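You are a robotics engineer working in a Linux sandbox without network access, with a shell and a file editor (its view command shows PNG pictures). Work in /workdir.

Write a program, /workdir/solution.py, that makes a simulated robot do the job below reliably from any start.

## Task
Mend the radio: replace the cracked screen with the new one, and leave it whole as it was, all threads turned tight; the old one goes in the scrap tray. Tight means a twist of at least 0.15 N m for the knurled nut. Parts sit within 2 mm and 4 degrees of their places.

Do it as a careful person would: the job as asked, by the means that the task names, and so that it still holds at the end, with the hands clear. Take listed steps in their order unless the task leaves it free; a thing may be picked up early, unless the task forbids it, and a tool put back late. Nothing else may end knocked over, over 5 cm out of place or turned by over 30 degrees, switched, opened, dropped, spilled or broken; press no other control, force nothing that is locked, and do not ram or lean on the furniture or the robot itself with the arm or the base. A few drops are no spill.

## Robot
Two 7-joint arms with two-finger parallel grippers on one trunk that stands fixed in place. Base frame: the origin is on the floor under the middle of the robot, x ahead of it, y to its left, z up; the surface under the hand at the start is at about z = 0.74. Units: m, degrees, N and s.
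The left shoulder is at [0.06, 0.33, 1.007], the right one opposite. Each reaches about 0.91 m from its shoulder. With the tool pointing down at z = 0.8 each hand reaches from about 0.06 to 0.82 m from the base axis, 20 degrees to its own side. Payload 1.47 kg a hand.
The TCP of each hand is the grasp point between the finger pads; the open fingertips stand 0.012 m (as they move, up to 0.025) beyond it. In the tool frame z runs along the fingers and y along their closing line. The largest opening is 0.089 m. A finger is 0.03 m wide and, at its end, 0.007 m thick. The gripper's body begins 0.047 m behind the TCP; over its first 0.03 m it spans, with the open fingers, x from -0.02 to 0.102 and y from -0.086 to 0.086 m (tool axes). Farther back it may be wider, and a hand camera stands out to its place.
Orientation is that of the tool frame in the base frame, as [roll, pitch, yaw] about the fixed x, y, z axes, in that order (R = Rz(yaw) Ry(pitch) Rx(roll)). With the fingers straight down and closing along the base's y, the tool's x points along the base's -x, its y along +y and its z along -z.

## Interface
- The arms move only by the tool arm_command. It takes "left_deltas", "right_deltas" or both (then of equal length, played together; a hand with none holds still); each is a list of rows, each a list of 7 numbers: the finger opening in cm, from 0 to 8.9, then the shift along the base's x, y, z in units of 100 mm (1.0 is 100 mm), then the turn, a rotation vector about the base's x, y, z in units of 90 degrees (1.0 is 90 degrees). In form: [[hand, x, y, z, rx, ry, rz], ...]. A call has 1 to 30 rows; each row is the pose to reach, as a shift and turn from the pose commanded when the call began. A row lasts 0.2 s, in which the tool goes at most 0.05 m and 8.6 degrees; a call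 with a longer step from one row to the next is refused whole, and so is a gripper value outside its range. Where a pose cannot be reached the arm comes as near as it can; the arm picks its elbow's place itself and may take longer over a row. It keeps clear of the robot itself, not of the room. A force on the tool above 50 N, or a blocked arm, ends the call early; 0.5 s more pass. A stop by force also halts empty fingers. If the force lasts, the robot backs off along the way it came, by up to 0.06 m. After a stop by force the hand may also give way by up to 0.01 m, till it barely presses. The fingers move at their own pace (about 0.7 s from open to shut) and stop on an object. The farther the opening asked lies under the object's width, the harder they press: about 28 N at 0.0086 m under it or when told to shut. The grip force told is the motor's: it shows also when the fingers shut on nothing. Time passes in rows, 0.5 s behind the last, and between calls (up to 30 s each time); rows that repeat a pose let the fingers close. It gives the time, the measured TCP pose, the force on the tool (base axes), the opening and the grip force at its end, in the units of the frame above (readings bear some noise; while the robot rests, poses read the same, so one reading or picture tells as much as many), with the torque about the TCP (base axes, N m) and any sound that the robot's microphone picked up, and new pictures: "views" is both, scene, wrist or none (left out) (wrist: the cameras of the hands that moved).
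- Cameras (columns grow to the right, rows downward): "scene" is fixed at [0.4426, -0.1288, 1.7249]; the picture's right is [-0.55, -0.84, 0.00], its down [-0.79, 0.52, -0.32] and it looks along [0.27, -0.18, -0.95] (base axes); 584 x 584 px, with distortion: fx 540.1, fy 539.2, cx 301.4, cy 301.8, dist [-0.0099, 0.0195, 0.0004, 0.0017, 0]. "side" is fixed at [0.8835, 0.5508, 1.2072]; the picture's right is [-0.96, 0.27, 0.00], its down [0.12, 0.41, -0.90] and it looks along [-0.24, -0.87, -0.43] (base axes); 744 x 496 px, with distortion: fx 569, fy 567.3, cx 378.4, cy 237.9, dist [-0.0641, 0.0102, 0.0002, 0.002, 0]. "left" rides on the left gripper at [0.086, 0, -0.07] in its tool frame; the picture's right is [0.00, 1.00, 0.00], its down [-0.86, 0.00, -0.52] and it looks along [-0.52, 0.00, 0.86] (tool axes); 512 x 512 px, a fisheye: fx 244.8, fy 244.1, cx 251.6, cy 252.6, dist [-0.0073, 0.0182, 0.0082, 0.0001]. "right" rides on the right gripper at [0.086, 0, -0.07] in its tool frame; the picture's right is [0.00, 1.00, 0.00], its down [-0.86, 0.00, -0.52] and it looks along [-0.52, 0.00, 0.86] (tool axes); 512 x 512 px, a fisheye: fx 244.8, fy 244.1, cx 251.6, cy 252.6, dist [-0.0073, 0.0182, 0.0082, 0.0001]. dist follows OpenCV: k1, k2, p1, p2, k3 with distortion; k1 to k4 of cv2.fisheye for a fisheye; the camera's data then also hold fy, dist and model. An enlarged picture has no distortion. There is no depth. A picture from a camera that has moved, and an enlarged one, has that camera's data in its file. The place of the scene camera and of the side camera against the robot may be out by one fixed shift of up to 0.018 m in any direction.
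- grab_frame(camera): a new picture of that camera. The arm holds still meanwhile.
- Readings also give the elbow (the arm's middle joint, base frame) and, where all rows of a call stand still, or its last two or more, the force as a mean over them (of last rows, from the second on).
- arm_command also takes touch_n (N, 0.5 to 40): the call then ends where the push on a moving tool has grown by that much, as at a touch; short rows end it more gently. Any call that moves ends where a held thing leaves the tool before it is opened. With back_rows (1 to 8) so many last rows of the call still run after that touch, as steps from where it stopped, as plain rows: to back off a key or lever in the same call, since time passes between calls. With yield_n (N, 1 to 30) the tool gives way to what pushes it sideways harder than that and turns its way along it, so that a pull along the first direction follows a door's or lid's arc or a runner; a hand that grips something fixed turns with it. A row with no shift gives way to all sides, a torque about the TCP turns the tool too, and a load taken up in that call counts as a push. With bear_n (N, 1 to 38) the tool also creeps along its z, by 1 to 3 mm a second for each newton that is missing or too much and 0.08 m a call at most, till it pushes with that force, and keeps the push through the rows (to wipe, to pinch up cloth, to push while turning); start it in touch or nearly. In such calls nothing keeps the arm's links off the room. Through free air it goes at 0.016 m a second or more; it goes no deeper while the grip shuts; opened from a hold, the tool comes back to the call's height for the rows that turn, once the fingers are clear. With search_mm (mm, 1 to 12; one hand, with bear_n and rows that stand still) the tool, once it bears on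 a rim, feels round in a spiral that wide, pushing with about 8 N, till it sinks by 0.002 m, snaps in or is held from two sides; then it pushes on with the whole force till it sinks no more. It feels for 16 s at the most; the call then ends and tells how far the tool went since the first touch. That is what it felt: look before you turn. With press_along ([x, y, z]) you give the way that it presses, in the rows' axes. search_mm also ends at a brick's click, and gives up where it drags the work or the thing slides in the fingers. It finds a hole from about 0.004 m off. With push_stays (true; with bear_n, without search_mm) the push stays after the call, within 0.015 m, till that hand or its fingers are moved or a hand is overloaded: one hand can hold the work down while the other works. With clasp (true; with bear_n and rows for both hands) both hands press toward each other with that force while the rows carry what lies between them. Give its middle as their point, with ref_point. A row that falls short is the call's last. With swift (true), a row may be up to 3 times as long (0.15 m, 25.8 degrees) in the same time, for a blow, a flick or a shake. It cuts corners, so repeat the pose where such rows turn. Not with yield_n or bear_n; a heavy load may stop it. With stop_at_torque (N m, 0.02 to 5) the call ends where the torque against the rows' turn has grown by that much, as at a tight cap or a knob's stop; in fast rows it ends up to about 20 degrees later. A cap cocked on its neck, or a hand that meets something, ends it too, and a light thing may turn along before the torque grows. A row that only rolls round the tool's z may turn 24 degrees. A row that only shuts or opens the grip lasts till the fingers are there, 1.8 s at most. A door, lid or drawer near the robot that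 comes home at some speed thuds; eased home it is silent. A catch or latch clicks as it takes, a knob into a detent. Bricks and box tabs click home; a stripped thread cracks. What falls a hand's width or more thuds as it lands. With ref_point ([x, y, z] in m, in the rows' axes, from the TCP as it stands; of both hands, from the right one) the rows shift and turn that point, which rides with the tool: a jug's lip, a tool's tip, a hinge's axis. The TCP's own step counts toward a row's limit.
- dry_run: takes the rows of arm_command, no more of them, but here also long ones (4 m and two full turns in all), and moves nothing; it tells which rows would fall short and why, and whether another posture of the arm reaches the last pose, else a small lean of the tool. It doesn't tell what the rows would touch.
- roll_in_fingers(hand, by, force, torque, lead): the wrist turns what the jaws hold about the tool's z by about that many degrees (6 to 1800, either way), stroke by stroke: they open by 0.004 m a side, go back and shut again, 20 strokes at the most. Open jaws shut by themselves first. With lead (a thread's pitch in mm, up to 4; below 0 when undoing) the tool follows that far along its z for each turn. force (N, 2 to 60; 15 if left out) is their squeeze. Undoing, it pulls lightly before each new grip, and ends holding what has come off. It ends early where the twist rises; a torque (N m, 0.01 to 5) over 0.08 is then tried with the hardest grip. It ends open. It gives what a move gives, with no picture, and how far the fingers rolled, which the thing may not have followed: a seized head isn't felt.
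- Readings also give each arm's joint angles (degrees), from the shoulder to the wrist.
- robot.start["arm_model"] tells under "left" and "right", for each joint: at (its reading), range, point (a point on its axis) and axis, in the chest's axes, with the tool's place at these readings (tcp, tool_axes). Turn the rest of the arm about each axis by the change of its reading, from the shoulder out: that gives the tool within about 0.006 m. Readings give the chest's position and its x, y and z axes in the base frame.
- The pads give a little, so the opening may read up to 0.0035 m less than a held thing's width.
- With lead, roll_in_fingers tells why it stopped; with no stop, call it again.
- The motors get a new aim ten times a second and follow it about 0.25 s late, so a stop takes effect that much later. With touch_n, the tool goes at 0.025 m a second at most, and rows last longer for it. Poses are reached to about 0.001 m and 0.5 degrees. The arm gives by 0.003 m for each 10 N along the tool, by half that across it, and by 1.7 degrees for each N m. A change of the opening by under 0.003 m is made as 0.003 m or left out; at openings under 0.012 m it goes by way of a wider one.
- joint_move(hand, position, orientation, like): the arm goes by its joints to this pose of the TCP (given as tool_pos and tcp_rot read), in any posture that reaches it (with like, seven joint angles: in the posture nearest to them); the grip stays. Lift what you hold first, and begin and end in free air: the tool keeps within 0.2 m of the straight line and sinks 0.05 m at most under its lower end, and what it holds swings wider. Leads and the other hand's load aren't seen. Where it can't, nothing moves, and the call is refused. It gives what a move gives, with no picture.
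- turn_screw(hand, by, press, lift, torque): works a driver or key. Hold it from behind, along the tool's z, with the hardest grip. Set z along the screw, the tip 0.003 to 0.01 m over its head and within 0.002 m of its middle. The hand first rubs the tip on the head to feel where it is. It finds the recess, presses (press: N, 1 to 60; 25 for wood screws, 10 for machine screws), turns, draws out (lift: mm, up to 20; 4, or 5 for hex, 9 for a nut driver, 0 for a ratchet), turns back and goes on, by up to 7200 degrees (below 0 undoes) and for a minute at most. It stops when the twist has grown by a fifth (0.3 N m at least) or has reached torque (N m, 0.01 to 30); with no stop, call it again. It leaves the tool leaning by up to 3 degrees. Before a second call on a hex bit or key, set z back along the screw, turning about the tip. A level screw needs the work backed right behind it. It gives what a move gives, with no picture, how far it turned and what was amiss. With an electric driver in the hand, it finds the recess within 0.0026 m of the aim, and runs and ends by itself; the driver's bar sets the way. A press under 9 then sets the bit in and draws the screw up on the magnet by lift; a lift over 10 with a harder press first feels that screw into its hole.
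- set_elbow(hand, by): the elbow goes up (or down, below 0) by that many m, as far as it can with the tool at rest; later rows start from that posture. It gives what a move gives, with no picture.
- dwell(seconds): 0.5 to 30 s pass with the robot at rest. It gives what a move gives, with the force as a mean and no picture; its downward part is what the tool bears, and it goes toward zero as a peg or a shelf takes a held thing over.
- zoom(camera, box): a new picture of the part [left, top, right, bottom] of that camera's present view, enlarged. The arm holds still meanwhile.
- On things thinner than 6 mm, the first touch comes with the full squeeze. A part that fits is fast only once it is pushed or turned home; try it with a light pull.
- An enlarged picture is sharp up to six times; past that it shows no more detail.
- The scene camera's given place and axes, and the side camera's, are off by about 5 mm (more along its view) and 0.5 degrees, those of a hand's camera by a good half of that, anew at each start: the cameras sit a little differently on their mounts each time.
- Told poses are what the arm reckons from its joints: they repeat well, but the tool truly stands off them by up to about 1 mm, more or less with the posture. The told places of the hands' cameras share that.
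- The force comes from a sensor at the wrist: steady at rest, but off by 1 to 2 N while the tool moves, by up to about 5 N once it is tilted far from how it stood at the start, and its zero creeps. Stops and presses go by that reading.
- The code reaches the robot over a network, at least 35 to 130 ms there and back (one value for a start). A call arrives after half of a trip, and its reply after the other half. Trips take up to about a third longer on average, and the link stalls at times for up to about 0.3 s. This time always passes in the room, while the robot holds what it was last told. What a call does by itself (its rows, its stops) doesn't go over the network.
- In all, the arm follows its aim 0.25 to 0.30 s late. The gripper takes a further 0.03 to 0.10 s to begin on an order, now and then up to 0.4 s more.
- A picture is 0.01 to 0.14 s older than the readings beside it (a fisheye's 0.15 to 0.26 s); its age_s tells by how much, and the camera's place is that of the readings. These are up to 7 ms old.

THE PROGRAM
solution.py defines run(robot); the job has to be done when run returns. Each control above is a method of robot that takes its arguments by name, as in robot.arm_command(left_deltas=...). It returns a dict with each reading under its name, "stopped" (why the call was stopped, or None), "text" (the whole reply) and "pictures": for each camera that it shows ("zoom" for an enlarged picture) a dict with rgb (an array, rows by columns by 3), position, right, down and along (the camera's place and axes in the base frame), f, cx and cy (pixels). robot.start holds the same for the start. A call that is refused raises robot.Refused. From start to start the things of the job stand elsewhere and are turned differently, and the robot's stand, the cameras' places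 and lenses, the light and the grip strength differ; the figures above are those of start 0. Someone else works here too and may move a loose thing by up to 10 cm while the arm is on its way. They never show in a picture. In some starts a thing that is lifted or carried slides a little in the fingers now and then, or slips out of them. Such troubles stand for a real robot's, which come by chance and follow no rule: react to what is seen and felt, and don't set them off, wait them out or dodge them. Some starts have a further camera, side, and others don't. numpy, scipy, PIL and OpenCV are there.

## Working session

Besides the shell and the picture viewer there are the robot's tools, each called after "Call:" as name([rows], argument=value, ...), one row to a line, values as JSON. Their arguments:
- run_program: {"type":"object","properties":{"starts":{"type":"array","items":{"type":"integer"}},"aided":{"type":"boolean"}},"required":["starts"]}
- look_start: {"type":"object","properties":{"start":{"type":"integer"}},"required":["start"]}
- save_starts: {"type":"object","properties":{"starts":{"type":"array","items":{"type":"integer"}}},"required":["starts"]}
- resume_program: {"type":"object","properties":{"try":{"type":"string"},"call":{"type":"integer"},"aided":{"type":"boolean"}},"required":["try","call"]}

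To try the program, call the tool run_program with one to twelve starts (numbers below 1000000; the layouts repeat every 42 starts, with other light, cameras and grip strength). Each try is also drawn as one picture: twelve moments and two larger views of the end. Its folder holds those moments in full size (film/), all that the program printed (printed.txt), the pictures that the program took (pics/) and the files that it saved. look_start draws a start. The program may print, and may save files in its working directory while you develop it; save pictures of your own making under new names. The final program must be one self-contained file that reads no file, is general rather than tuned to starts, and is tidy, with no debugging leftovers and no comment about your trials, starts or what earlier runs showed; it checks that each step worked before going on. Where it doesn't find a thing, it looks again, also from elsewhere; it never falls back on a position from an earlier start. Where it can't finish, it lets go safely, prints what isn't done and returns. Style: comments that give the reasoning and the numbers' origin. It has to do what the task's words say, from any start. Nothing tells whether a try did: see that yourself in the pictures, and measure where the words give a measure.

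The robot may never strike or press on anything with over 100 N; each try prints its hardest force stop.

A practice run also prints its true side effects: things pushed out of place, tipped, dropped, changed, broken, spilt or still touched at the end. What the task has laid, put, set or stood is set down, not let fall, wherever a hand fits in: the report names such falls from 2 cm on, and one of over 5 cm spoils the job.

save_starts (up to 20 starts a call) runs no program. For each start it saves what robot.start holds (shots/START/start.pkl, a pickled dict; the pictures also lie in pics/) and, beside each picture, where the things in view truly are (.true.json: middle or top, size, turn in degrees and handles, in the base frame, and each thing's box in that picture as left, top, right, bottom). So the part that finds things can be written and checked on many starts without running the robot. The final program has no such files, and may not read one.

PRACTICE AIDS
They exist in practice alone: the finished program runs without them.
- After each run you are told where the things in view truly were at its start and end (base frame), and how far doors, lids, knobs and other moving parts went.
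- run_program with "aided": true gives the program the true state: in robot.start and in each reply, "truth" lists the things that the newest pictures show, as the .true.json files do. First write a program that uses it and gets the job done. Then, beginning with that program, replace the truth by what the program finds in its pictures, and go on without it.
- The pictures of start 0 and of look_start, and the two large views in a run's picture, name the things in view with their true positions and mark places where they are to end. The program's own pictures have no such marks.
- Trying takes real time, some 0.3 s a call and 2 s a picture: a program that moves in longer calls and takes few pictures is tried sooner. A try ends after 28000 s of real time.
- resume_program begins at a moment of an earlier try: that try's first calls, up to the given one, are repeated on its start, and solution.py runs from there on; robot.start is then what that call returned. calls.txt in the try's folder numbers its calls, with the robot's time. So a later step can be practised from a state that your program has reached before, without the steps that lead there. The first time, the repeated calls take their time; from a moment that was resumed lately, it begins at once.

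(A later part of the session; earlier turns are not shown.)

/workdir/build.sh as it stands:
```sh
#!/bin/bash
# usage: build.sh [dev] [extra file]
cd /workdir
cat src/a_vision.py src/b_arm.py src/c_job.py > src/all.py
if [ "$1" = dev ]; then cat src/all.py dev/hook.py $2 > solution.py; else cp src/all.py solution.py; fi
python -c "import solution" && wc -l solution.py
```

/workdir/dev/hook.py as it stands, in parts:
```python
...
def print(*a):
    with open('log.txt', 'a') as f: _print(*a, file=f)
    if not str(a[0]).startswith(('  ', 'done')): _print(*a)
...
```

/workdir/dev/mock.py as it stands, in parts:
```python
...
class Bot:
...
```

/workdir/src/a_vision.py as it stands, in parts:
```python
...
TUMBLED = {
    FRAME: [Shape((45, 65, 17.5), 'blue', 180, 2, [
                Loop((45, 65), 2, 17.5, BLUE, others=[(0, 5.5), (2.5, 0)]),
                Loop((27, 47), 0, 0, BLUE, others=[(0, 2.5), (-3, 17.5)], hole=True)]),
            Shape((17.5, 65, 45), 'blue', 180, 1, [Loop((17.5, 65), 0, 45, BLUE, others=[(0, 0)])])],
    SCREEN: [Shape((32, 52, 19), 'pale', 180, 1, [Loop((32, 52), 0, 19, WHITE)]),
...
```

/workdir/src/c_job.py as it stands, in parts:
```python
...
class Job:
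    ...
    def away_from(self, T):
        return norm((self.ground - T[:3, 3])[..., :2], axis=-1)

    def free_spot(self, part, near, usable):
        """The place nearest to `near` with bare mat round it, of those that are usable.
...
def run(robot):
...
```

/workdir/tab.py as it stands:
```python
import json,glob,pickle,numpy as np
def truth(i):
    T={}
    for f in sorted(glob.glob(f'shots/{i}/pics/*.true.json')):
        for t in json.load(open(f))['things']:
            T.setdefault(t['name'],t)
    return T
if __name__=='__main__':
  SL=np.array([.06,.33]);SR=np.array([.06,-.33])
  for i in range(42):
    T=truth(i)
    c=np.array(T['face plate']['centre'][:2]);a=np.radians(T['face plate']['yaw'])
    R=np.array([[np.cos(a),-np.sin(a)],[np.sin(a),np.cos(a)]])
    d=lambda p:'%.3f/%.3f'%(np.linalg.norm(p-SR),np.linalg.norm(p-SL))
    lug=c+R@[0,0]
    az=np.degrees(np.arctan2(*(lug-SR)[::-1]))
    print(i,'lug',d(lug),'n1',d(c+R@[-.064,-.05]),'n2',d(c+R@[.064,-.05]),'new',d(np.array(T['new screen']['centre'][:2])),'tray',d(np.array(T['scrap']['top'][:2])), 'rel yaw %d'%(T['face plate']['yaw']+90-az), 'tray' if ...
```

```bash
cd /workdir && sed -n 1,340p src/c_job.py
```

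```text
# ---------------------------------------------------------------- the things and how they are held

PITCH = 1 * MM
THREAD = 2100  # a nut runs for nearly six turns between its seat and the plain tip of its stud
STROKE = 300  # of the last joint's 350 degrees
TIGHT = 0.2  # N m: the 0.15 asked for, and a third more for the sensor's error
AREA = (0.6, -0.1), (0.4, 0.65)  # the middle and the half sizes of the table's part that is searched


class Thing:
    """`pose` is where it was last seen or put, and `spot` a place on the mat that is kept free for it."""

    def __init__(self, name, shape):
        self.name, self.upright, self.shape = name, shape, shape
        self.pose = self.spot = None
        self.fitted = self.lost = False

    @property
    def tumbled(self):
        return self.shape is not self.upright

    def shapes(self):
        return [self.upright, *TUMBLED.get(self.upright, [])] if self.lost else [self.shape]

    def heights(self):
        return [TABLE]


class Part(Thing):
    """A part of the radio. All in mm: its `seat` there, how far over that it first meets its guides (`entry`), and
    how far over its underside the fingertips stay (`tips`)."""

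    def __init__(self, name, shape, seat, entry, tips, fitted=True):
        super().__init__(name, shape)
        self.home, self.entry, self.tips, self.fitted = pose(*np.array(seat) * MM), entry * MM, tips * MM, fitted
        self.turned = 0  # how far a nut is undone

    @property
    def seat(self):
        return self.home @ pose(z=PITCH * np.clip(self.turned, 0, THREAD) / 360)

    @property
    def yaws(self):
        """The camera's directions in the grasps that leave room for the fingers in the radio."""
        return (0, 180) if self.shape.period else range(0, 360, 30)

    def heights(self):
        """Where its underside may be. After a fall, that is also on the loose plate, the radio or its sticks."""
        if self.lost:
            return sorted(TABLE + np.r_[np.array([0, 16, 26, 42, 56]) * MM, self.seat[2, 3]])
        return [TABLE + self.fitted * self.seat[2, 3]]

    def grasp(self, yaw, tilt):
        """The tool's pose in the part's axes; tilted fingers are raised, since one of their corners dips."""
        tips = max(self.tips, self.shape.size[2] - 30 * MM)
        return hand(0, 0, tips + 0.01 * np.sin(np.radians(tilt)), yaw, tilt) @ pose(z=-TIP)

    def width(self, grasp):
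        return norm(grasp[:2, 1] * self.shape.size[:2])


class Plate(Part):
    """It is taken by its lug, which stands 4 mm off its middle."""
    yaws = 90, -90

    def grasp(self, yaw, tilt):
        return pose(y=4 * MM) @ super().grasp(yaw, tilt)

    def width(self, grasp):
        return norm(grasp[:2, 1] * (14, 22)) * MM


class Job:
    def __init__(self, robot):
        self.robot, readings = robot, dict(robot.start)
        self.arms = self.right, self.left = Arm(robot, readings, 'right'), Arm(robot, readings, 'left')
        self.parked = set()
        self.body, self.tray = Thing('radio', BODY), Thing('scrap tray', TRAY)
        self.nuts = [Part(f'{side} nut', NUT, (x, -50, 42), 5, 4) for side, x in (('left', -64), ('right', 64))]
        self.plate = Plate('face plate', PLATE, (0, 0, 26), 13, 20)
        self.frame = Part('screen frame', FRAME, (0, -46, 26), 14, 3)
        self.old = Part('cracked screen', SCREEN, (0, -46, 21), 5, 8)
        self.new = Part('new screen', SCREEN, (0, -46, 21), 5, 8, fitted=False)
        self.parts = [*self.nuts, self.plate, self.frame, self.old, self.new]
        self.things = [self.body, self.tray, *self.parts]
        self.ground = grid(*AREA, TABLE, 5 * MM)
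        self.mat = np.zeros(self.ground.shape[:2], bool)
        for view in (View(robot.start['pictures']['scene']), self.right.first_view, self.left.first_view):
            self.note_mat(view)

    # ------------------------------------------------------------ room to work

    def park(self, arm):
        """Takes the hand up and aside, out of the other's way and of the scene camera's view of the things."""
        if arm not in self.parked:
            place = 0.33, 0.45 * arm.sense, 1.05
            arm.go(hand(*place, arm.outward(pose(*place)) + np.clip(arm.sense * arm.wrist, -140, 140)))
            self.parked.add(arm)

    def use(self, arm):
        self.park(self.left if arm is self.right else self.right)
        self.parked.discard(arm)
        return arm

    def note_mat(self, view):
        self.mat |= view.colours(self.ground) == 'mat'
        return view

    def away_from(self, T):
        return norm((self.ground - T[:3, 3])[..., :2], axis=-1)

    def free_spot(self, part, near, usable):
        """The place nearest to `near` with bare mat round it, of those that are usable.

        It should leave 3 cm round the part, and room for the gripper: 8.5 cm, or 14 cm to turn a part over. Each cm
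        less counts as 10 cm of way."""
        mat = cv2.medianBlur(self.mat.astype(np.uint8), 3)
        room = cv2.distanceTransform(np.pad(mat, 1), cv2.DIST_L2, 5)[1:-1, 1:-1] * 5 * MM
        for thing in self.things:
            for T in (None if thing.fitted else thing.pose, thing.spot):
                if thing is not part and T is not None:
                    room = np.minimum(room, self.away_from(T) - thing.shape.radius)
        want = max(part.shape.radius + 0.03, 0.14 if part.tumbled else 0.085)
        cost, enough = self.away_from(near) + 10 * np.maximum(want - room, 0), room > want - 0.03
        for place in self.ground[enough][cost[enough].argsort()]:
            if usable(pose(*place)):
                return pose(*place)
        raise Trouble(f'there is no free place for the {part.name}')

    # ------------------------------------------------------------ finding things

    def twin_at(self, thing, T):
        """Whether T is the known place of the other nut or screen."""
        return any(other is not thing and other.upright is thing.upright and other.pose is not None
                   and distance(other.pose, T) < thing.shape.size[2] for other in self.parts)

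    def sight(self, arm, thing, guess, half):
        """Fits the thing within `half` of the guess, in an enlarged picture from where the hand is.

        Returns the share of its edges that were found and its pose, and notes which way up it lies."""
        view = arm.view(thing.shape, guess, half)

        def ranked(fits):
            return sorted(((support, T, shape) for support, T, shape in fits if not self.twin_at(thing, T)
                           and not (thing is self.new and shape is SCREEN and cracked(view, T))),
                          key=lambda found: -found[0])

        def level_fits(heights):
            return ranked((*recognise(view, shape, level(guess, z), half), shape)
                          for z, shape in product(heights, thing.shapes()))

        fits = level_fits(thing.heights()[:1])
        if thing.lost and not (fits and fits[0][0] > SURE):  # it is not on the mat, and may lean on something
            fits = ranked(fits + level_fits(thing.heights()[1:]))[:3]
            if fits and fits[0][0] < 0.95:  # the tilt of a small thing is unsure by up to 10 degrees from here
                fits = ranked((*fit_askew(view, shape, T, 10), shape) for _, T, shape in fits)
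        support, T, thing.shape = fits[0] if fits else (0.0, None, thing.shape)
        return support, T

    def suggested(self, view, thing, centre, half):
        """Places in a wide picture that have the thing's colour and outline, and that pass a look from afar.

        The hand doesn't go near them before that, as some are drawings on the instruction sheet, which it could hit."""
        self.note_mat(view)
        roughs = [rough for z, shape in product(thing.heights()[::2], thing.shapes())
                  for rough in candidates(view, shape, z, centre, half, 4)]
        tried = []
        for score, rough in sorted(roughs, key=lambda found: -found[0]):
            if score > 0.25 and not self.twin_at(thing, rough) and all(distance(rough, T) > 0.04 for T in tried):
                tried.append(rough)
                self.use(self.right).go(self.right.vantage(rough))
                support, T = self.sight(self.right, thing, rough, 0.04)
                if support > LIKELY:
                    yield T

    def guesses(self, thing):
        """Where the thing may be: where it was, within a good 10 cm of that, and then anywhere on the table."""
        arm = self.right
        if thing.pose is not None:
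            last = level(thing.pose, np.median(thing.heights()))
            yield last
            self.use(arm).go(arm.vantage(last))
            yield from self.suggested(arm.view(), thing, last[:2, 3], (0.14, 0.14))
        for each in self.arms:
            self.park(each)
        yield from self.suggested(View(self.robot.grab_frame(camera='scene')['pictures']['scene']), thing, *AREA)
        for middle in product((0.7, 0.45), (-0.45, -0.1, 0.25)):
            self.use(arm).go(arm.vantage(pose(*middle, TABLE)))
            yield from self.suggested(arm.view(), thing, middle, (0.2, 0.22))

    def look(self, thing, T):
        """Looks closely at where the thing is thought to be. Returns its pose, or None if it isn't there.

        A thing that shows over 1 cm off may be cut by the picture's edge, and is looked at again."""
        for _ in range(3):
            arm = next((arm for arm in self.arms if arm.viewpoint(thing.shape, T) is not None), None)
            if arm is None:
                break
            self.use(arm).go(arm.viewpoint(thing.shape, T))
            guess, (support, T) = T, self.sight(arm, thing, T, 0.03)
            if support < LIKELY / 2:
                break
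            if distance(T, guess) < 0.01:
                return T if support > (SURE if thing in self.nuts else LIKELY) else None  # a nut has few edges
        return None

    def find(self, thing):
        for guess in self.guesses(thing):
            T = self.look(thing, guess)
            if T is not None:
                thing.pose = T
                return T
        thing.lost = thing in self.parts and not thing.fitted  # it may have been knocked over
        raise Trouble(f'the {thing.name} is nowhere to be seen')

    def radio_face(self):
        """What shows of the radio, and where that sits on its body."""
        return (self.plate, self.plate.seat) if self.plate.fitted else (self.body, np.eye(4))

    def place_radio(self, T):
        self.body.pose = T
        for part in self.parts:
            if part.fitted:
                part.pose = T @ part.seat

    def find_radio(self):
        face, seat = self.radio_face()
        self.place_radio(self.find(face) @ inv(seat))

    def locate(self, part):
        if part.fitted:
            self.find_radio()
        else:
            self.find(part)

    def confirm(self, arm, thing):
        """The thing's pose measured once more, from where the hand hovers: someone may have moved it meanwhile."""
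        view = arm.view(thing.shape, thing.pose)
        measure = partial(fit_askew, doubt=5) if thing.lost and not thing.tumbled else refit
        support, T = measure(view, thing.shape, thing.pose)
        if support < LIKELY:
            raise Trouble(f'the {thing.name} is not where it should be')
        return T

    def confirm_radio(self, arm):
        face, seat = self.radio_face()
        self.place_radio(self.confirm(arm, face) @ inv(seat))

    def calibrate(self):
        """Finds the radio, and from four pictures of it the true seat of the right hand's camera."""
        self.find_radio()
        arm, sightings, plate = self.use(self.right), [], level(self.plate.pose, *self.plate.heights())
        outward = arm.outward(plate)
        for turn, back in ((-110, 0), (0, 0.06), (0, 0), (110, 0)):
            places = [moved(hand(*plate[:3, 3], outward + turn), apply(pose(yaw=outward), [-more, 0, 0.15]))
                      for more in back + np.arange(0, 0.2, 0.01)]
            arm.go(next(filter(arm.reaches, places), places[-1]))
            view = arm.view(PLATE, plate)
            _, rough = fit(view, PLATE, plate, UNTILTED, (8, 6, 4))
            support, seen = fit(view, PLATE, rough, (5, 5, 5, 1, 1, 1), NEAR)
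            if support < LIKELY:
                raise Trouble('the radio is not where it should be')
            sightings.append((view.camera, seen))
            self.note_mat(arm.view())
        mount, misfit = camera_seat(sightings, plate[2, 3])
        if misfit > 5:
            raise Trouble('the pictures of the radio disagree')
        arm.mount = mount

    def survey(self):
        """Finds the other things, and keeps the nearest large place for the face plate before the nuts take it."""
        self.find(self.tray)
        self.find(self.new)
        turn = pose(yaw=yaw_of(self.body.pose))
        self.plate.spot = self.free_spot(self.plate, self.body.pose,
                                         lambda T: bool(self.grasps(self.right, self.plate, [T @ turn], 0)))

    # ------------------------------------------------------------ taking and setting down

    @staticmethod
    def grasps(arm, part, places, most_tilt, turns=(0,)):
        """The grasps with which the arm reaches the part at all these places, the least tilted and turned first."""
        ahead = arm.outward(places[0]) - yaw_of(places[0])
        options = (part.grasp(yaw + turn, tilt) for tilt, turn in product(range(0, most_tilt + 1, 5), turns)
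                   for yaw in sorted(part.yaws, key=lambda yaw: abs(wrap(yaw + turn - ahead))))
        return [grasp for grasp in options if all(arm.serves(grasp, T) for T in places)]

    def clashes(self, part, grasp):
        """How many points of other things the open hand would come down on, by over 3 mm, at a loose part."""
        if part.fitted:
            return 0
        tops = np.concatenate([apply(thing.pose, thing.shape.tops) for thing in self.things
                               if thing is not part and thing.pose is not None]) - 3 * MM * UP
        boxes = hand_boxes(part.pose @ grasp, part.width(grasp) + ROOM)
        return sum((abs(apply(inv(T), tops) - (low + high) / 2) < (high - low) / 2).all(1).sum()
                   for T, low, high in boxes)

    def pick(self, arm, part, grasp):
        self.use(arm).open_for(part.width(grasp))
        arm.go(arm.above(part.pose @ grasp))
        part.pose = self.confirm(arm, part)
        arm.go(arm.above(part.pose @ grasp))
        if not arm.lower(part.pose @ grasp, 5, 5 * MM):
            raise Trouble(f'something is in the way of the fingers at the {part.name}')
        arm.shut_on(part)
        arm.hold(part)
        self.measure_hold(arm)

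    def pick_anyhow(self, part):
        """Picks the part up with whichever hand and grasp clears the other things best. Returns that arm."""
        options = [(arm, grasp) for most_tilt, arm in product((20, 55), self.arms)
                   for grasp in self.grasps(arm, part, [part.pose], most_tilt, (0,) if part.fitted else (0, 90))]
        if not options:
            raise Trouble(f'the {part.name} is out of reach')
        arm, grasp = min(options, key=lambda option: self.clashes(part, option[1]))
        self.pick(arm, part, grasp)
        return arm

    @staticmethod
    def measure_hold(arm):
        """Measures how the part lies in the fingers, since it may have slid. Returns whether that worked."""
        if arm.part.tumbled:  # those outlines are too rough to tell a tilt by
            return False
        shape, expected = arm.part.shape, arm.tool @ arm.held
        doubt = np.degrees(0.8 * MM / shape.radius)  # a fit is good for that much at the corners
        support, T = fit_askew(arm.view(shape, expected, past_part=False), shape, expected, doubt)
        if support > LIKELY:
            arm.held = inv(arm.tool) @ T
        return support > LIKELY

    def set_down(self, arm, T):
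        part = arm.part
        arm.go(arm.above(T @ inv(arm.held)))
        sure = self.measure_hold(arm)
        tool = T @ inv(arm.held)
        arm.go(arm.above(tool))
        arm.feel_down(tool, 12 * MM, 2.5)
        part.spot = None
```

```bash
cd /workdir && sed -n 341,670p src/c_job.py
```

```text
        if sure and arm.tool[2, 3] > tool[2, 3] + 10 * MM:  # more than it slides, and less than any thing's height
            self.mat[self.away_from(T) < part.shape.radius] = False
            raise Trouble(f'the {part.name} met something on its way down')
        arm.let_go()
        part.pose, part.lost = T, not sure
        arm.move(arm.above(arm.aim), step=0.02)

    def set_aside(self, arm):
        part, grasp = arm.part, inv(arm.held)
        turn = pose(yaw=yaw_of(arm.tool @ arm.held))
        near = arm.tool if part.spot is None else part.spot
        self.set_down(arm, self.free_spot(part, near, lambda T: arm.serves(grasp, T @ turn)) @ turn)

    def relay(self, part, taker, near, wanted=lambda T: True):
        """Lays the part at a wanted place where `taker` gets it with an upright hand, as near to `near` as may be."""
        arm = self.pick_anyhow(part)
        grasp = inv(arm.held)

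        def lying(T):
            T = T @ pose(yaw=taker.outward(T) - part.yaws[0])
            return min((T, T @ pose(yaw=180)), key=lambda P: abs(wrap(yaw_of(P @ grasp) - arm.outward(P))))

        def usable(T):
            return wanted(T) and arm.serves(grasp, lying(T)) and bool(self.grasps(taker, part, [lying(T)], 0))

        self.set_down(arm, lying(self.free_spot(part, near, usable)))
        self.find(part)

    def turn_over(self, part):
        """Gives a tumbled part a quarter turn, or first lays it where the hand can do that.

        The fingers take it pointing 50 degrees ahead and set it down pointing 35 degrees back: that keeps the wrist
        over the radio's height and the camera 1 cm off the table. The part rocks the last 5 degrees by itself."""
        arm, (length, _, height) = self.right, part.shape.size

        def in_range(T):  # both tilts are reached from here
            return 0.45 < norm((T - arm.shoulder)[:2, 3]) < 0.53

        def off_course(yaw):
            return abs(wrap(yaw_of(part.pose) + yaw - arm.outward(part.pose)))

        spot, yaw = self.free_spot(part, part.pose, in_range), min(part.yaws, key=off_course)
        if distance(part.pose, spot) > 0.03 or off_course(yaw) > 20:
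            self.relay(part, arm, spot, in_range)
            return
        # The fingers are 30 mm wide. So placed, one corner passes 2 mm over the mat at first, and the other one
        # meets the mat after the turn while the part is within 4 mm of it.
        grasp = pose(yaw=yaw) @ hand(length / 2 - 4.5 * MM, 0, max(13.5 * MM, height / 2), 0, 50) @ pose(z=-TIP)
        self.pick(arm, part, grasp)
        self.set_down(arm, hand(*spot[:2, 3], TABLE + 8 * MM, arm.outward(spot), -35) @ pose(z=-TIP) @ arm.held)

    def in_tray(self, T):
        """Whether T lies over the tray's floor (124 x 94 mm), with room for half a small part round it."""
        return (abs(apply(inv(self.tray.pose), T[:3, 3])) < [0.052, 0.037, TRAY.size[2] / 2]).all()

    def rescue(self, part):
        """Finds a part that has fallen, and handles it till it shows upright on the mat or on its own stud."""
        if part in self.nuts:  # on its stud it may be fast already, and would take the radio along
            self.find_radio()
        for _ in range(8):  # three quarter turns at most, and the part may have to be laid anew for each
            T = self.find(part)
            if part.tumbled:
                self.turn_over(part)
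                continue
            on_mat = T[2, 3] < TABLE + 2.5 * MM and lean(T, np.eye(4)) < 5 and not self.in_tray(T)
            on_stud = part in self.nuts and self.plate.fitted and distance(T, self.body.pose @ part.seat) < 4 * MM
            if on_mat or on_stud:
                part.fitted, part.lost = on_stud, False
                return
            self.set_aside(self.pick_anyhow(part))
            part.lost = True
        raise Trouble(f'the {part.name} does not come to lie upright')

    def free_hands(self):
        for arm in self.arms:
            if arm.part:
                self.set_aside(arm)
            elif arm.opening == 0:
                arm.open()

    def recover(self):
        """Brings about the state that every step begins from: empty hands, and each part in its seat or on the mat."""
        self.free_hands()
        for part in self.parts:
            if part.lost:
                self.rescue(part)

    # ------------------------------------------------------------ the nuts

    def on_nut(self, nut, yaw):
        return self.body.pose @ nut.seat @ nut.grasp(yaw - yaw_of(self.body.pose), 0)

    def grip_nut(self, nut, wrist):
        """Takes a nut on its stud, with the last joint wound to this angle so that a whole stroke is free."""
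        self.find_radio()
        arm = self.use(self.right)
        arm.open_for(NUT.size[0])
        arm.go(arm.above(self.on_nut(nut, arm.outward(nut.pose))))
        arm.wind(wrist)
        self.confirm_radio(arm)
        tool = self.on_nut(nut, yaw_of(arm.aim))
        arm.go(arm.above(tool))
        if not arm.lower(tool, 5, 5 * MM):
            raise Trouble(f'something is in the way of the fingers at the {nut.name}')
        arm.shut_on(nut)
        return arm

    def regrip(self, arm, nut, degrees):
        """Rolls back for another stroke, and follows the nut along its thread."""
        arm.open()
        arm.roll(degrees)
        arm.move(self.on_nut(nut, yaw_of(arm.aim)))
        arm.shut_on(nut)

    @staticmethod
    def lift_nut(arm, nut):
        nut.turned, nut.pose = THREAD, arm.tool @ inv(nut.grasp(0, 0))
        arm.hold(nut)
        arm.wind(0)

    def unscrew(self, nut):
        if not nut.fitted:
            return
        arm = self.grip_nut(nut, 140)
        for _ in range(2 * THREAD // STROKE):
            arm.roll(STROKE)
            nut.turned += STROKE
            if nut.turned >= THREAD and not arm.tug():
                self.lift_nut(arm, nut)
                self.set_aside(arm)
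                return
            self.regrip(arm, nut, -STROKE)
        raise Trouble(f'the {nut.name} does not come off')

    def catch_thread(self, arm, nut):
        """The first stroke, under a light push since the shutting fingers lift a loose nut by up to 2 mm."""
        arm.lower(moved(arm.aim, -4 * MM * UP), 3, 2 * MM)
        arm.rise(-MM)
        arm.roll(-STROKE)
        if not arm.tug():
            self.lift_nut(arm, nut)
            raise Trouble(f'the {nut.name} did not catch its thread')
        nut.turned = THREAD - STROKE
        self.regrip(arm, nut, STROKE)

    def screw_on(self, nut):
        """Runs the nut down till the twist rises, then goes on in small steps and reads the twist at rest each time."""
        self.install(nut)
        arm = self.grip_nut(nut, -140)
        if nut.turned >= THREAD:
            self.catch_thread(arm, nut)
        room, firm, feel = STROKE, 0, 0
        while firm < 2:
            if nut.turned < -3 * STROKE:
                nut.turned = 0
                raise Trouble(f'the {nut.name} does not come tight')
            if room < 6:
                self.regrip(arm, nut, STROKE - room)
                room = STROKE
            before = yaw_of(arm.aim)
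            if feel:  # a stop comes late and lets the twist off; 8 steps take that up again, or show it was false
                arm.roll(-6)
                twist = arm.read('moment')[2] - arm.idle_twist
                firm += twist >= TIGHT
                feel = 8 if twist > TIGHT / 2 else feel - 1
            elif arm.roll(-room, 23.9 if nut.turned > 3 * STROKE else 12, stop_at_torque=TIGHT):
                feel = 8
            turn = (before - yaw_of(arm.aim) + 20) % 360 - 20
            room, nut.turned = room - turn, nut.turned - turn
        arm.open()
        if nut.turned > 3 * STROKE:  # the thread may catch up to a turn early or late, but no more
            self.unscrew(nut)
            raise Trouble(f'the {nut.name} jammed on its way down')

    # ------------------------------------------------------------ the other parts

    def remove(self, part):
        if part.fitted:
            self.find_radio()
            self.set_aside(self.pick_anyhow(part))

    def bin_place(self, arm, grasp):
        """How the screen is to lie on the tray's floor, 4 mm up, so that the hand points straight out from its arm."""
        return pose(*self.tray.pose[:2, 3], TABLE + 4 * MM, arm.outward(self.tray.pose) - yaw_of(grasp))

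    def bin_grasp(self, arm):
        """A grasp that gets the cracked screen into the tray, or None. In the radio there is no room to tilt."""
        screen = self.old
        options = [grasp for grasp in self.grasps(arm, screen, [screen.pose], 0 if screen.fitted else 55)
                   if arm.serves(grasp, self.bin_place(arm, grasp))]
        return min(options, key=partial(self.clashes, screen), default=None)

    def scrap(self):
        screen, tray = self.old, self.tray
        self.find(tray)
        self.locate(screen)
        if self.in_tray(screen.pose):
            return
        # The right hand gets 0.72 m out with little tilt; beyond that the nearer arm carries it.
        arm = min(self.arms, key=lambda arm: max(distance(arm.shoulder, tray.pose), 0.72))
        if self.bin_grasp(arm) is None or screen.fitted and arm is self.left:
            self.relay(screen, arm, tray.pose)
        grasp = self.bin_grasp(arm)
        if grasp is None:
            raise Trouble('the scrap tray is out of reach')
        self.pick(arm, screen, grasp)
        arm.go(arm.above(self.bin_place(arm, inv(arm.held)) @ inv(arm.held)))
        tray.pose = self.confirm(arm, tray)
        self.set_down(arm, self.bin_place(arm, inv(arm.held)))
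        if not self.in_tray(self.find(screen)):
            raise Trouble('the cracked screen does not show in the tray')
        screen.lost = False

    def fitting_grasp(self, part):
        """A clear grasp for the right hand and the part's place in the radio's axes, turned least; or None.

        The hand stays upright so as to clear the sticks; only the plate's high lug allows some tilt."""
        places = [part.seat @ pose(yaw=yaw) for yaw in range(0, 360, part.shape.period or 30)]
        places.sort(key=lambda place: angle(self.body.pose @ place, part.pose))
        for place in places:
            for grasp in self.grasps(self.right, part, [part.pose, self.body.pose @ place], 15 * (part is self.plate)):
                if not self.clashes(part, grasp):
                    return grasp, place
        return None

    def install(self, part):
        if part.fitted:
            return
        arm = self.right
        self.find_radio()
        self.find(part)
        if self.fitting_grasp(part) is None:
            self.relay(part, arm, self.body.pose)
        choice = self.fitting_grasp(part)
        if choice is None:
            raise Trouble(f'the hand cannot take the {part.name} to its seat')
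        grasp, place = choice
        self.pick(arm, part, grasp)

        # The seats leave about 0.5 mm of play, which is also the arm's scatter: after a miss, it tries all round.
        for shift in [STILL, *(apply(arm.tool @ pose(yaw=yaw), [MM, 0, 0]) - arm.tool[:3, 3]
                               for yaw in (180, 0, 120, -120, 60, -60))]:
            if self.insert(arm, place, shift):
                break
        else:
            raise Trouble(f'the {part.name} does not go into its seat')
        arm.let_go()

        # Till it has been seen in its seat, it counts as fallen.
        part.pose, part.lost = self.body.pose @ place, True
        arm.move(arm.above(arm.aim), step=0.02)
        seen = self.confirm(arm, part)
        if distance(seen, part.pose) > 3 * MM or lean(seen, part.pose) > (10 if part in self.nuts else 4):
            raise Trouble(f'the {part.name} does not sit in its seat')
        part.fitted, part.lost = True, False

    def insert(self, arm, place, shift):
        """Measures the radio and the held part, and lowers that into its place. Returns whether it went home."""
        part = arm.part
        hover = arm.above(self.body.pose @ place @ inv(arm.held))
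        arm.go(hover @ pose(-0.1 * (part is self.plate)))  # the plate would hide the radio
        self.confirm_radio(arm)
        seat = moved(self.body.pose @ place, shift)
        arm.go(arm.above(seat @ inv(arm.held)))
        if not self.measure_hold(arm):
            raise Trouble(f'the {part.name} cannot be made out in the fingers')
        tool = seat @ inv(arm.held)
        arm.go(arm.above(tool))
        arm.feel_down(tool, part.entry + 4 * MM, 3)

        # A chamfer feels like a rim at first, but gives way to a push: 4 mm of the arm's give make about 6 N.
        last, left = np.inf, (arm.tool - tool)[2, 3]
        while 2 * MM < left < min(last - MM, part.entry + 3 * MM):
            arm.move(moved(tool, UP * max(left - 4 * MM, 0)), step=MM, rest=2)
            last, left = left, (arm.tool - tool)[2, 3]
        if left <= 2 * MM:
            return True
        arm.move(moved(arm.aim, UP * (arm.tool - arm.aim)[2, 3]))
        return part in self.nuts and arm.tug()  # one that has slid down in the fingers is home sooner

    # ------------------------------------------------------------ the whole job

    def steps(self):
        yield 'find the radio', self.calibrate
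        yield 'find the scrap tray and the new screen', self.survey
        for nut in self.nuts:
            yield f'unscrew the {nut.name}', partial(self.unscrew, nut)
        for part in (self.plate, self.frame):
            yield f'take out the {part.name}', partial(self.remove, part)
        yield 'put the cracked screen in the scrap tray', self.scrap
        for part in (self.new, self.frame, self.plate):
            yield f'fit the {part.name}', partial(self.install, part)
        for nut in self.nuts:
            yield f'screw the {nut.name} on tight', partial(self.screw_on, nut)
        yield 'see that the cracked screen still lies in the tray', self.scrap

    def attempt(self, name, *actions):
        """Does the actions in turn, and begins again after trouble, up to six times. Returns whether they got done."""
        for _ in range(6):
            try:
                for action in actions:
                    action()
                return True
            except (Trouble, self.robot.Refused) as trouble:
                print(f'{name}: {trouble}')
        return False

    def withdraw(self, arm):
        """Parks the arm. What it could not set aside, it first lowers onto whatever is under it."""
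        if arm.part:
            arm.lower(moved(arm.aim, UP * (TABLE - arm.aim[2, 3])), 3, 2 * MM)
            arm.let_go()
        self.park(arm)


def run(robot):
    job = Job(robot)
    steps = list(job.steps())
    while steps and job.attempt(steps[0][0], job.recover, steps[0][1]):
        print(f'done: {steps.pop(0)[0]}')
    job.attempt('free the hands', job.free_hands)
    for arm in job.arms:
        job.attempt(f'take the {arm.side} hand away', partial(job.withdraw, arm))
    print('not done: ' + '; '.join(name for name, _ in steps) if steps else 'the radio is mended')
```

```bash
cd /workdir && cat dev/hook.py dev/mock.py dev/res.py dev/q1.py dev/ed.py
```

```text
# ======== development hook
import time as _time, pickle as _pickle, traceback as _tb, sys as _sys, os as _os
np.set_printoptions(precision=2, suppress=True, linewidth=220)
_S = dict(n=0, job=None, depth=0)
_NAMES = {id(v): k for k, v in list(globals().items()) if isinstance(v, Shape)}
_print = print
def print(*a):
    with open('log.txt', 'a') as f: _print(*a, file=f)
    if not str(a[0]).startswith(('  ', 'done')): _print(*a)
def _show(T): return 'None' if T is None else '(%.1f %.1f %.1f | %.1f %.1f %.1f)' % (*(T[:3, 3] * 1000), *Rotation.from_matrix(T[:3, :3]).as_euler('xyz', degrees=True))
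def _log(*a): print('  [%6.1f #%d]' % (_S['job'].right.readings['clock'] if _S['job'] else 0, _S['n']), *a)
def _caller():
    f = _sys._getframe(2)
    while f.f_code.co_name.startswith(('<', 'best_of', '_')): f = f.f_back
    return f.f_code.co_name + '<' + f.f_back.f_code.co_name
def _draw(view, shape, P, q):
    if hasattr(view, 'number') and q >= getattr(view, 'best', -1):
        view.best = q
        im = (255 * np.clip(view.picture['rgb'] / 255 * 1.5, 0, 1) ** .8).astype(np.uint8)[..., ::-1].copy()
        pts, ac, fo, c, off = match_edges(view, shape, P, MM)
        for p, cc, o in zip(view.project(apply(P, pts)), c, off):
            cv2.circle(im, tuple(np.round(p * 8).astype(int)), 8, (0, 255, 0) if cc > CONTRAST and abs(o) < .6 * MM else (0, 0, 255), -1, cv2.LINE_AA, 3)
        cv2.imwrite('f%04d.jpg' % view.number, im)
def _wrap(fn, tag):
    def g(view, shape, T, *a, **k):
        _S['depth'] += 1
        try: q, P = fn(view, shape, T, *a, **k)
        finally: _S['depth'] -= 1
        if not _S['depth']:
            _log(tag, _NAMES.get(id(shape)), _caller(), _show(P), 'd', _show(inv(T) @ P), 'q %.2f' % q, 'pic', getattr(view, 'number', '-'))
            _draw(view, shape, P, q)
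        return q, P
    return g
fit, fit_askew, recognise, refit = _wrap(fit, 'fit'), _wrap(fit_askew, 'askew'), _wrap(recognise, 'recog'), _wrap(refit, 'fit')
_cand = candidates
def candidates(view, shape, z, centre, half, count):
    r = _cand(view, shape, z, centre, half, count)
    if not _S['depth']: _log('cand', _NAMES.get(id(shape)), ' '.join('%.2f(%d %d %d)' % (s, *T[:3, 3] * 1000) for s, T in r))
    return r
_view = Arm.view
def _v(self, *a, **k):
    v = _view(self, *a, **k); v.number = _S['n']
    _pickle.dump(dict(picture={k: x for k, x in v.picture.items() if k != 'rgb'}, png=cv2.imencode('.png', v.picture['rgb'])[1], camera=v.camera, mat=v.mat, blockers=v.blockers, tool=self.tool), open('v%04d.pkl' % v.number, 'wb'))
    return v
Arm.view = _v
class _Robot:
    def __init__(s, r): s._r, s.start, s.Refused = r, r.start, r.Refused
    def __getattr__(s, name):
        def call(**k):
            _S['n'] += 1
            r = getattr(s._r, name)(**k)
            if name in ('arm_command', 'joint_move', 'roll_in_fingers'):
                h = k.get('hand') or ('left' if 'left_deltas' in k else 'right'); rows = k.get(h + '_deltas', [[0] * 7])
                opts = {a: b for a, b in k.items() if 'deltas' not in a}
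                j = r[h + '_joint angles']
                print('    [%6.1f #%d]' % (r['clock'], _S['n']), h[0], _sys._getframe(2).f_code.co_name, len(rows), np.array(rows[-1]) * [1, 100, 100, 100, 90, 90, 90], opts or '', '->', np.array(r[h + '_tool_pos']) * 1000, r[h + '_tcp_rot'], 'F', r[h + '_ft_force'], 'Mz', r[h + '_moment'][2], 'w', r[h + '_grip_width'], 'g', r[h + '_gripper_force'], 'j', '%d %d %d %d' % (j[0], j[1], j[2], j[6]), '|', ' / '.join(r['text'].split('chest axes')[1].split('\n')[1:])[:330].replace("the force on the tool changed by as much as was asked; the commanded pose now lies on the row's line, as far along as the tool got", 'TOUCH'))
            return r
        return call
_init = Job.__init__
def _i(self, robot): _init(self, robot); _S['job'] = self
Job.__init__ = _i
_cal = camera_seat
def camera_seat(s, z):
    m, r = _cal(s, z); _log('mount', _show(m), 'misfit %.1f' % r); return m, r
_spot = Job.free_spot
def _fs(self, part, near, usable):
    T = _spot(self, part, near, usable); _log('spot', part.name, _show(T))
    im = cv2.cvtColor(self.mat.astype(np.uint8) * 120, cv2.COLOR_GRAY2BGR)
    for t, P in [(t, P) for t in self.things for P in (t.pose, t.spot) if P is not None] + [(part, T)]:
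        cv2.circle(im, tuple(np.round((P[1::-1, 3] - self.ground[0, 0, 1::-1]) / .005).astype(int)), int(t.shape.radius / .005), (0, 0, 255) if P is T else (0, 255, 255))
    cv2.imwrite('spot%04d.png' % _S['n'], im[::-1, ::-1])
    return T
Job.free_spot = _fs
_att = Job.attempt
def _a(self, name, *actions):
    _log('step', name)
    st = dict(name=name, mat=np.packbits(self.mat), things=[{k: v for k, v in vars(t).items() if k in ('pose', 'spot', 'fitted', 'lost', 'turned')} for t in self.things],
              arms=[dict(mount=a.mount, aim=a.aim, opening=a.opening, width=a.width, mat=a.first_view.mat) for a in self.arms], parked=[a.side for a in self.parked])
    _pickle.dump(st, open('state%04d.pkl' % _S['n'], 'wb'))
    return _att(self, name, *actions)
Job.attempt = _a
_run = run
def run(robot):
    try: _run(_Robot(robot))
    except Exception: print(_tb.format_exc())
    print('END clock', _S['job'].right.readings['clock'], 'calls', _S['n'])
"""Ideal-world stand-in to check the job's logic, reach and parking on all layouts."""
import sys,pickle,importlib,traceback; sys.path[:0]=['/workdir','/workdir/src']
import numpy as np, cv2
import all as S
from all import pose,inv,MM,yaw_of,wrap,moved,apply
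apart=lambda A,B:(S.distance(A,B),S.angle(A,B))
from tab import truth
from scipy.spatial.transform import Rotation
class Refused(Exception): pass
class Bot:
    Refused=Refused
    def __init__(s,i):
        s.start=pickle.load(open(f'/workdir/shots/{i}/start.pkl','rb')); s.st=dict(s.start); T=truth(i); s.notes=[]; s.t=0
        R=pose(*T['face plate']['centre'][:2],.74,T['face plate']['yaw'])
        s.th={'body':[S.BODY,R,0],'plate':[S.PLATE,R@pose(0,0,.026),.0141],'frame':[S.FRAME,R@pose(0,-.046,.026),.045],'old':[S.SCREEN,R@pose(0,-.046,.021),.0318],
          'n0':[S.NUT,R@pose(-.064,-.05,.042),.024],'n1':[S.NUT,R@pose(.064,-.05,.042),.024],'new':[S.SCREEN,pose(*T['new screen']['centre'][:2],.74,T['new screen']['yaw']),.0318],
          'tray':[S.TRAY,pose(*T['scrap']['top'][:2],.74,T.get('scrap tray',{}).get('yaw',0)),0]}
        s.first={k:v[1].copy() for k,v in s.th.items()}
        s.thread={'n0':0,'n1':0}; s.held={'left':None,'right':None}; s.path=[]; s.maxtilt=0; s.used=set()
        s.T={h:pose(*s.st[h+'_tool_pos'],*s.st[h+'_tcp_rot'][::-1]) for h in s.held}; s.j={h:s.st[h+'_joint angles'][6] for h in s.held}
    def wid(s,h):
        n,H=s.held[h]; return np.linalg.norm(inv(H)[:2,1]*{'plate':(.0141,.022),'frame':(.065,.045),'old':(.052,.0318),'new':(.052,.0318)}.get(n,(.0243,.0243)))
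    def floor(s,n,P):
        loc=(inv(s.th['body'][1])@P)[:3,3]
        if np.hypot(*loc[:2])<.1: return .74+{'n0':.0475,'n1':.0475,'plate':.026,'frame':.026}.get(n,.021)
        return .744 if apart(P,s.th['tray'][1])[0]<.05 else .74
    def arm_command(s,**k):
        h='left' if 'left_deltas' in k else 'right'; rows=np.array(k[h+'_deltas']); assert 1<=len(rows)<=30; sg=1 if h=='left' else -1
        sh=np.array([.06,.33*sg,1.007]); az=lambda T:np.degrees(np.arctan2(T[1,3]-sh[1],T[0,3]-sh[0]))
        T0=s.T[h]; stop=None; F=0; M=0; s.t+=.6
        for r in rows:
            assert 0<=r[0]<=8.9; s.t+=.2
            T=moved(T0,r[1:4]/10,r[4:]*90); P=s.T[h]; d,a=apart(P,T)
            assert d<=.05 and (a<=8.6 or (d<1e-9 and a<=24 and abs(T[:3,2]-P[:3,2]).max()<1e-6)),(d,a)
            dy=wrap(yaw_of(T)-yaw_of(P)); s.j[h]+=sg*(dy*.92-(az(T)-az(P)))
            if abs(s.j[h])>172: s.notes.append('j7 %s %.0f'%(h,s.j[h]))
            v=sh-apply(T,[0,0,-.247]); ax=v@T[:3,2]; st=np.hypot(ax,np.sqrt(v@v-ax*ax)-.076)
            if st>.645: s.notes.append('stretch %s %.3f'%(h,st))
            if s.held[h]:
                n,H=s.held[h]
                if n in s.thread and s.thread[n] is not None:
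                    s.thread[n]+=dy; s.th[n][1][2,3]=.782+np.clip(s.thread[n],0,2100)/360e3
                    if s.thread[n]>2300: s.thread[n]=None; s.held[h]=(n,inv(T)@s.th[n][1])
                    elif s.thread[n]<0:
                        M=.25; s.thread[n]=0
                        if 'stop_at_torque' in k: stop='torque'
                    elif T[2,3]>T0[2,3]+.002: F=-4
                else:
                    Q=T@H; f=s.floor(n,Q)
                    if Q[2,3]<f and 'touch_n' in k: T=moved(T,[0,0,f-Q[2,3]]); stop="row's line"
                    s.th[n][1]=T@H
                    if n in s.thread and Q[2,3]<f and f>.78 and dy<-5: s.thread[n]=2160
                    s.maxtilt=max(s.maxtilt,np.degrees(np.arccos(min(1,-T[2,2])))); s.used.add(h)
            s.T[h]=T; s.path.append((h,T[:3,3].copy(),s.held[h] and s.held[h][0]))
            if r[0]<1 and not s.held[h]:
                tip=apply(T,[0,0,.024]); c=[(np.linalg.norm(tip-apply(P,[0,0,{'plate':.02,'old':.008,'new':.008}.get(n,.004)])),n) for n,(_,P,w) in s.th.items() if w and not(n=='old' and apart(P,s.th['frame'][1])[0]<.01)]
                if min(c)[0]<.012: s.held[h]=(min(c)[1],inv(T)@s.th[min(c)[1]][1])
            elif r[0]>1: s.held[h]=None
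            if stop: break
        e=Rotation.from_matrix(s.T[h][:3,:3]).as_euler('xyz',degrees=True)
        s.st.update({'stopped':stop,'text':'','clock':s.t,h+'_tool_pos':list(s.T[h][:3,3]),h+'_tcp_rot':list(e),h+'_ft_force':[0,0,F],h+'_moment':[0,0,M],h+'_grip_width':s.wid(h) if s.held[h] else rows[-1][0]/100,h+'_joint angles':[0]*6+[s.j[h]]})
        return dict(s.st)
    def grab_frame(s,camera): return {'pictures':{camera:dict(s.start['pictures'][camera],fake=True)}}
    def zoom(s,camera,box):
        if max(box[2]-box[0],box[3]-box[1])>400 : s.notes.append('wide')
        return {'pictures':{'zoom':dict(s.start['pictures'][camera],fake=True)}}
B=None
def fit(view,shape,T,loose=None,spans=None):
    c=[(apart(P,T)[0],n) for n,(sh,P,_) in B.th.items() if sh is shape]
    return (1.0,shape.nearest(B.th[min(c)[1]][1].copy(),T)) if min(c)[0]<.015 else (.1,T.copy())
S.fit=fit
S.candidates=lambda view,shape,z,centre,half,count=3:[(.8,P.copy()) for sh,P,_ in B.th.values() if sh is shape and abs(P[2,3]-z)<.003 and (abs(P[:2,3]-centre)<half).all()]
S.camera_seat=lambda *a:(np.eye(4),1)
if hasattr(S,'cracked'): S.cracked=lambda view,T:apart(T,B.th['old'][1])[0]<.01
nm=S.Job.note_mat; S.Job.note_mat=lambda s,v:v if v.picture.get('fake') else nm(s,v)
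init=S.Job.__init__
def _i(s,r): init(s,r); B.job=s
S.Job.__init__=_i
if __name__=='__main__':
  ims=[]
  for i in map(int,sys.argv[1:]) if len(sys.argv)>1 else range(42):
    B=Bot(i); out=[]; S.print=lambda *a:out.append(' '.join(a))
    try: S.run(B)
    except Exception: out.append(traceback.format_exc())
    ok=all(apart(B.th[n][1],B.first[n])[0]<.001 for n in('plate','frame')) and apart(B.th['new'][1],B.first['old'])[0]<.001 and apart(B.th['old'][1],B.first['tray'])[0]<.03 and B.thread=={'n0':0,'n1':0}
    print(i,'OK' if ok else 'FAIL','t %.0f'%B.t,'tilt %.0f'%B.maxtilt,B.used,sorted(set(B.notes))[-3:],[o for o in out if not o.startswith('done')][:3],flush=True)
    G=S.grid((.6,-.1),(.4,.65),.74,.003); v=S.View(B.start['pictures']['scene']); im=np.clip(v.sample(v.project(G))[...,::-1]*1.5,0,255).astype(np.uint8).copy()
    m=cv2.resize(B.job.mat.astype(np.uint8),im.shape[1::-1]); im[m>0]=im[m>0]*.5+[0,60,0]
    px=lambda p:tuple(np.round((p[1::-1]-G[0,0,1::-1])/.003).astype(int))
    for (h,p,n),(h2,q,_) in zip(B.path,B.path[1:]):
        if h==h2 and p[2]<.93: cv2.line(im,px(p),px(q),(0,255,255) if n else (255,128,0) if h=='right' else (255,0,255))
    pl=[p for h,p,n in B.path if n=='plate' and p[2]<.79]
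    if pl: cv2.circle(im,px(pl[0]),int(.113/.003),(255,255,255))
    im=im[::-1,::-1].copy(); cv2.putText(im,str(i),(5,20),0,.7,(0,0,255),2); ims.append(im)
  for k in range(0,len(ims),15):
    g=ims[k:k+15]; g+=[g[0]*0]*(15-len(g)); cv2.imwrite('/workdir/v/mock%d.png'%(k//15),np.vstack([np.hstack(g[j:j+3]) for j in range(0,15,3)]))
"""usage: res.py RUN CALL body.py  -> builds solution.py that restores the state saved at CALL and runs body(job)"""
import sys,base64,subprocess
run,call,body=sys.argv[1:4]
raw=base64.b64encode(open(f'/workdir/runs/{run}/state{int(call):04d}.pkl','rb').read()).decode()
open('/tmp/extra.py','w').write(f'''
import base64 as _b64
_STATE=_pickle.loads(_b64.b64decode("{raw}"))
{open(body).read()}
def run(robot):
    start=dict(robot.start); start['pictures']={{}}
    for c in ('scene','right','left'):
        r=robot.grab_frame(camera=c); start['pictures'][c]=r['pictures'][c]
    R=_Robot(robot); R.start=start; _S['n']={int(call)}+3
    job=Job(R); st=_STATE
    job.mat=np.unpackbits(st['mat'])[:job.mat.size].reshape(job.mat.shape).astype(bool)
    for t,d in zip(job.things,st['things']): vars(t).update(d)
    for a,d in zip(job.arms,st['arms']):
        a.mount,a.aim,a.opening,a.width=d['mount'],d['aim'],d['opening'],d['width']; a.first_view.mat=d['mat']
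    job.parked={{a for a in job.arms if a.side in st['parked']}}
    try: body(job)
    except Exception: print(_tb.format_exc())
    print('END clock', job.right.readings['clock'], 'calls', _S['n'])
''')
subprocess.run(['/workdir/build.sh','dev','/tmp/extra.py'])
def side(job, T, tag):
    r = job.robot.grab_frame(camera='side')['pictures']['side']
    v = View(r); p = v.project(T[:3, 3] + 0.03 * UP); h = 70
    box = [int(max(p[0] - h, 0)), int(max(p[1] - h, 0)), int(p[0] + h), int(p[1] + h)]
    z = job.robot.zoom(camera='side', box=box)['pictures']['zoom']['rgb']
    cv2.imwrite('s%04d_%s.png' % (_S['n'], tag), z[..., ::-1])

def body(job):
    arm = job.use(job.right)
    for part, (a, w, h), where in ((job.nuts[0], (24.3, 24.3, 14), (0.43, 0.04)), (job.new, (32, 52, 19), (0.43, 0.04)), (job.frame, (45, 65, 17.5), (0.43, 0.04))):
        job.find(part)
        home = part.pose
        T = pose(*where, TABLE); T = T @ pose(yaw=arm.outward(T))
        yaw = 0 if part in job.nuts else 90
        grasp = min((part.grasp(y, 0) for y in (yaw, yaw + 180)), key=lambda g: abs(wrap(yaw_of(part.pose @ g) - arm.outward(part.pose))))
        job.pick(arm, part, grasp)
        job.set_down(arm, T @ pose(yaw=-yaw_of(grasp)))
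        a, w, h = a * MM, w * MM, h * MM
        for k in range(4):
            arm.open_for(w)
            tool = T @ hand(a / 2 - 4.5 * MM, 0, 13.5 * MM, 0, 50) @ pose(z=-TIP)
            arm.go(arm.above(tool))
            print('lower', arm.lower(tool, 5, 5 * MM))
            if k < 2: side(job, T, 'grasp')
            arm.set_fingers(0.0)
            held = inv(arm.tool) @ T
            arm.rise(0.04, step=0.01)
            # a quarter turn forward; the part's middle stays over the spot
            turned = T @ pose(z=a / 2) @ pose(pitch=85) @ pose(z=-h / 2)
            end = turned @ inv(held)
            arm.move(moved(end, 0.04 * UP), step=0.01)
            arm.feel_down(end, 12 * MM, 2.5)
            print('end', _show(arm.tool), 'of', _show(end))
            if k < 2: side(job, T, 'turned')
            arm.open()
            arm.move(arm.above(arm.aim), step=0.02)
            a, h = h, a
            for P in (arm.vantage(T), arm.viewpoint(part.shape, T), arm.viewpoint(part.shape, T) @ pose(yaw=60)):
                arm.go(P); v = arm.view(part.shape, T, 0.03)
                cv2.imwrite('t%04d.png' % _S['n'], v.picture['rgb'][..., ::-1])
            print(part.name, k, _S['n'], [t for t in job.right.readings.get('truth', []) if 0] )
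        job.find(part)
        job.pick_anyhow(part)
        job.set_down(arm, level(home, TABLE))
def edit(f,*pairs):
    f='/workdir/src/'+f; s=open(f).read()
    for a,b in zip(pairs[::2],pairs[1::2]):
        assert s.count(a)==1,(s.count(a),a)
        s=s.replace(a,b)
    open(f,'w').write(s)
def between(f,a,b,new):
    f='/workdir/src/'+f; s=open(f).read(); assert s.count(a)==1,(s.count(a),a); i=s.index(a); j=s.index(b,i) if b else len(s)
    open(f,'w').write(s[:i]+new+s[j:])
```

```bash
cd /workdir && cat > dev/m2.py <<'EOF'
import sys; sys.path[:0]=['/workdir/dev']
import mock as M, numpy as np
S=M.S
att=S.Job.attempt
res={}
def a(self,name,*acts):
    r=att(self,name,*acts)
    part={'unscrew the right nut':self.nuts[1],'take out the face plate':self.nuts[1],'take out the screen frame':self.frame,'put the cracked screen in the scrap tray':self.new,'fit the screen frame':self.nuts[0]}.get(name)
    if part:
        arm=self.right
        part.shape=S.TUMBLED[part.upright][0]
        def in_range(T): return 0.45<S.norm((T-arm.shoulder)[:2,3])<0.53
        try:
            T=self.free_spot(part,part.pose,in_range)
            import cv2
            mat=cv2.medianBlur(self.mat.astype(np.uint8),3); room=cv2.distanceTransform(np.pad(mat,1),cv2.DIST_L2,5)[1:-1,1:-1]*.005
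            for t in self.things:
                for P in (None if t.fitted else t.pose,t.spot):
                    if t is not part and P is not None: room=np.minimum(room,self.away_from(P)-t.shape.radius)
            k=np.unravel_index(self.away_from(T).argmin(),room.shape)
            res[name]='%.3f'%room[k]
        except S.Trouble: res[name]='NONE'
        part.shape=part.upright
    return r
S.Job.attempt=a
for i in range(42):
    M.B=B=M.Bot(i); S.print=lambda *a:None; res.clear(); S.run(B); print(i,list(res.values()),flush=True)
EOF
./build.sh && time python dev/m2.py
```

```text
1368 solution.py
0 ['0.135', '0.135', '0.135', 'NONE', '0.140']
1 ['0.140', '0.140', '0.140', '0.141', '0.140']
2 ['0.140', '0.140', '0.144', '0.141', '0.146']
3 ['0.119', '0.119', '0.120', '0.130', '0.130']
4 ['0.120', '0.120', '0.140', '0.120', '0.140']
5 ['NONE', 'NONE', 'NONE', 'NONE', 'NONE']
6 ['0.110', '0.110', '0.110', '0.110', '0.141']
7 ['0.143', '0.143', '0.143', '0.143', '0.143']
8 ['0.144', '0.144', '0.144', '0.144', '0.144']
9 ['0.131', '0.131', '0.131', '0.141', '0.136']
10 ['NONE', 'NONE', 'NONE', 'NONE', '0.135']
11 ['0.140', '0.140', '0.140', '0.141', '0.140']
12 ['0.137', '0.137', '0.140', '0.140', '0.113']
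13 ['0.120', '0.120', '0.120', '0.112', '0.141']
14 ['0.124', '0.124', '0.124', '0.124', '0.129']
15 ['0.130', '0.130', '0.130', '0.130', '0.130']
16 ['0.142', '0.142', '0.142', '0.142', '0.122']
17 ['0.130', '0.130', '0.130', '0.130', '0.140']
18 ['0.136', '0.136', '0.124', '0.125', '0.141']
19 ['0.125', '0.125', '0.132', '0.132', '0.132']
20 ['0.112', '0.112', '0.110', '0.113', '0.130']
21 ['0.143', '0.143', '0.143', '0.140', '0.140']
22 ['0.143', '0.143', '0.141', '0.140', '0.140']
23 ['0.143', '0.143', '0.144', '0.130', '0.130']
24 ['0.142', '0.142', '0.140', '0.140', '0.140']
25 ['0.141', '0.141', '0.141', '0.141', '0.141']
26 ['0.142', '0.142', '0.142', '0.125', '0.135']
27 ['0.141', '0.141', '0.118', '0.141', '0.133']
28 ['0.137', '0.137', '0.118', '0.140', '0.141']
29 ['0.140', '0.140', '0.140', '0.140', '0.131']
30 ['0.140', '0.140', '0.140', '0.141', '0.141']
31 ['0.140', '0.140', '0.140', '0.143', '0.140']
32 ['0.123', '0.123', '0.123', '0.120', '0.142']
33 ['0.140', '0.140', '0.142', '0.117', '0.140']
34 ['0.110', '0.110', '0.140', '0.142', '0.142']
35 ['0.140', '0.140', '0.140', '0.140', '0.140']
36 ['0.123', '0.123', '0.110', '0.120', '0.110']
37 ['NONE', 'NONE', 'NONE', 'NONE', '0.140']
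38 ['0.135', '0.135', '0.135', '0.135', '0.135']
39 ['0.120', '0.120', '0.136', '0.141', '0.140']
40 ['0.130', '0.130', '0.130', '0.113', '0.138']
41 ['0.135', '0.135', '0.135', '0.135', '0.141']
real	0m37.022s
user	0m37.002s
sys	0m0.188s
```

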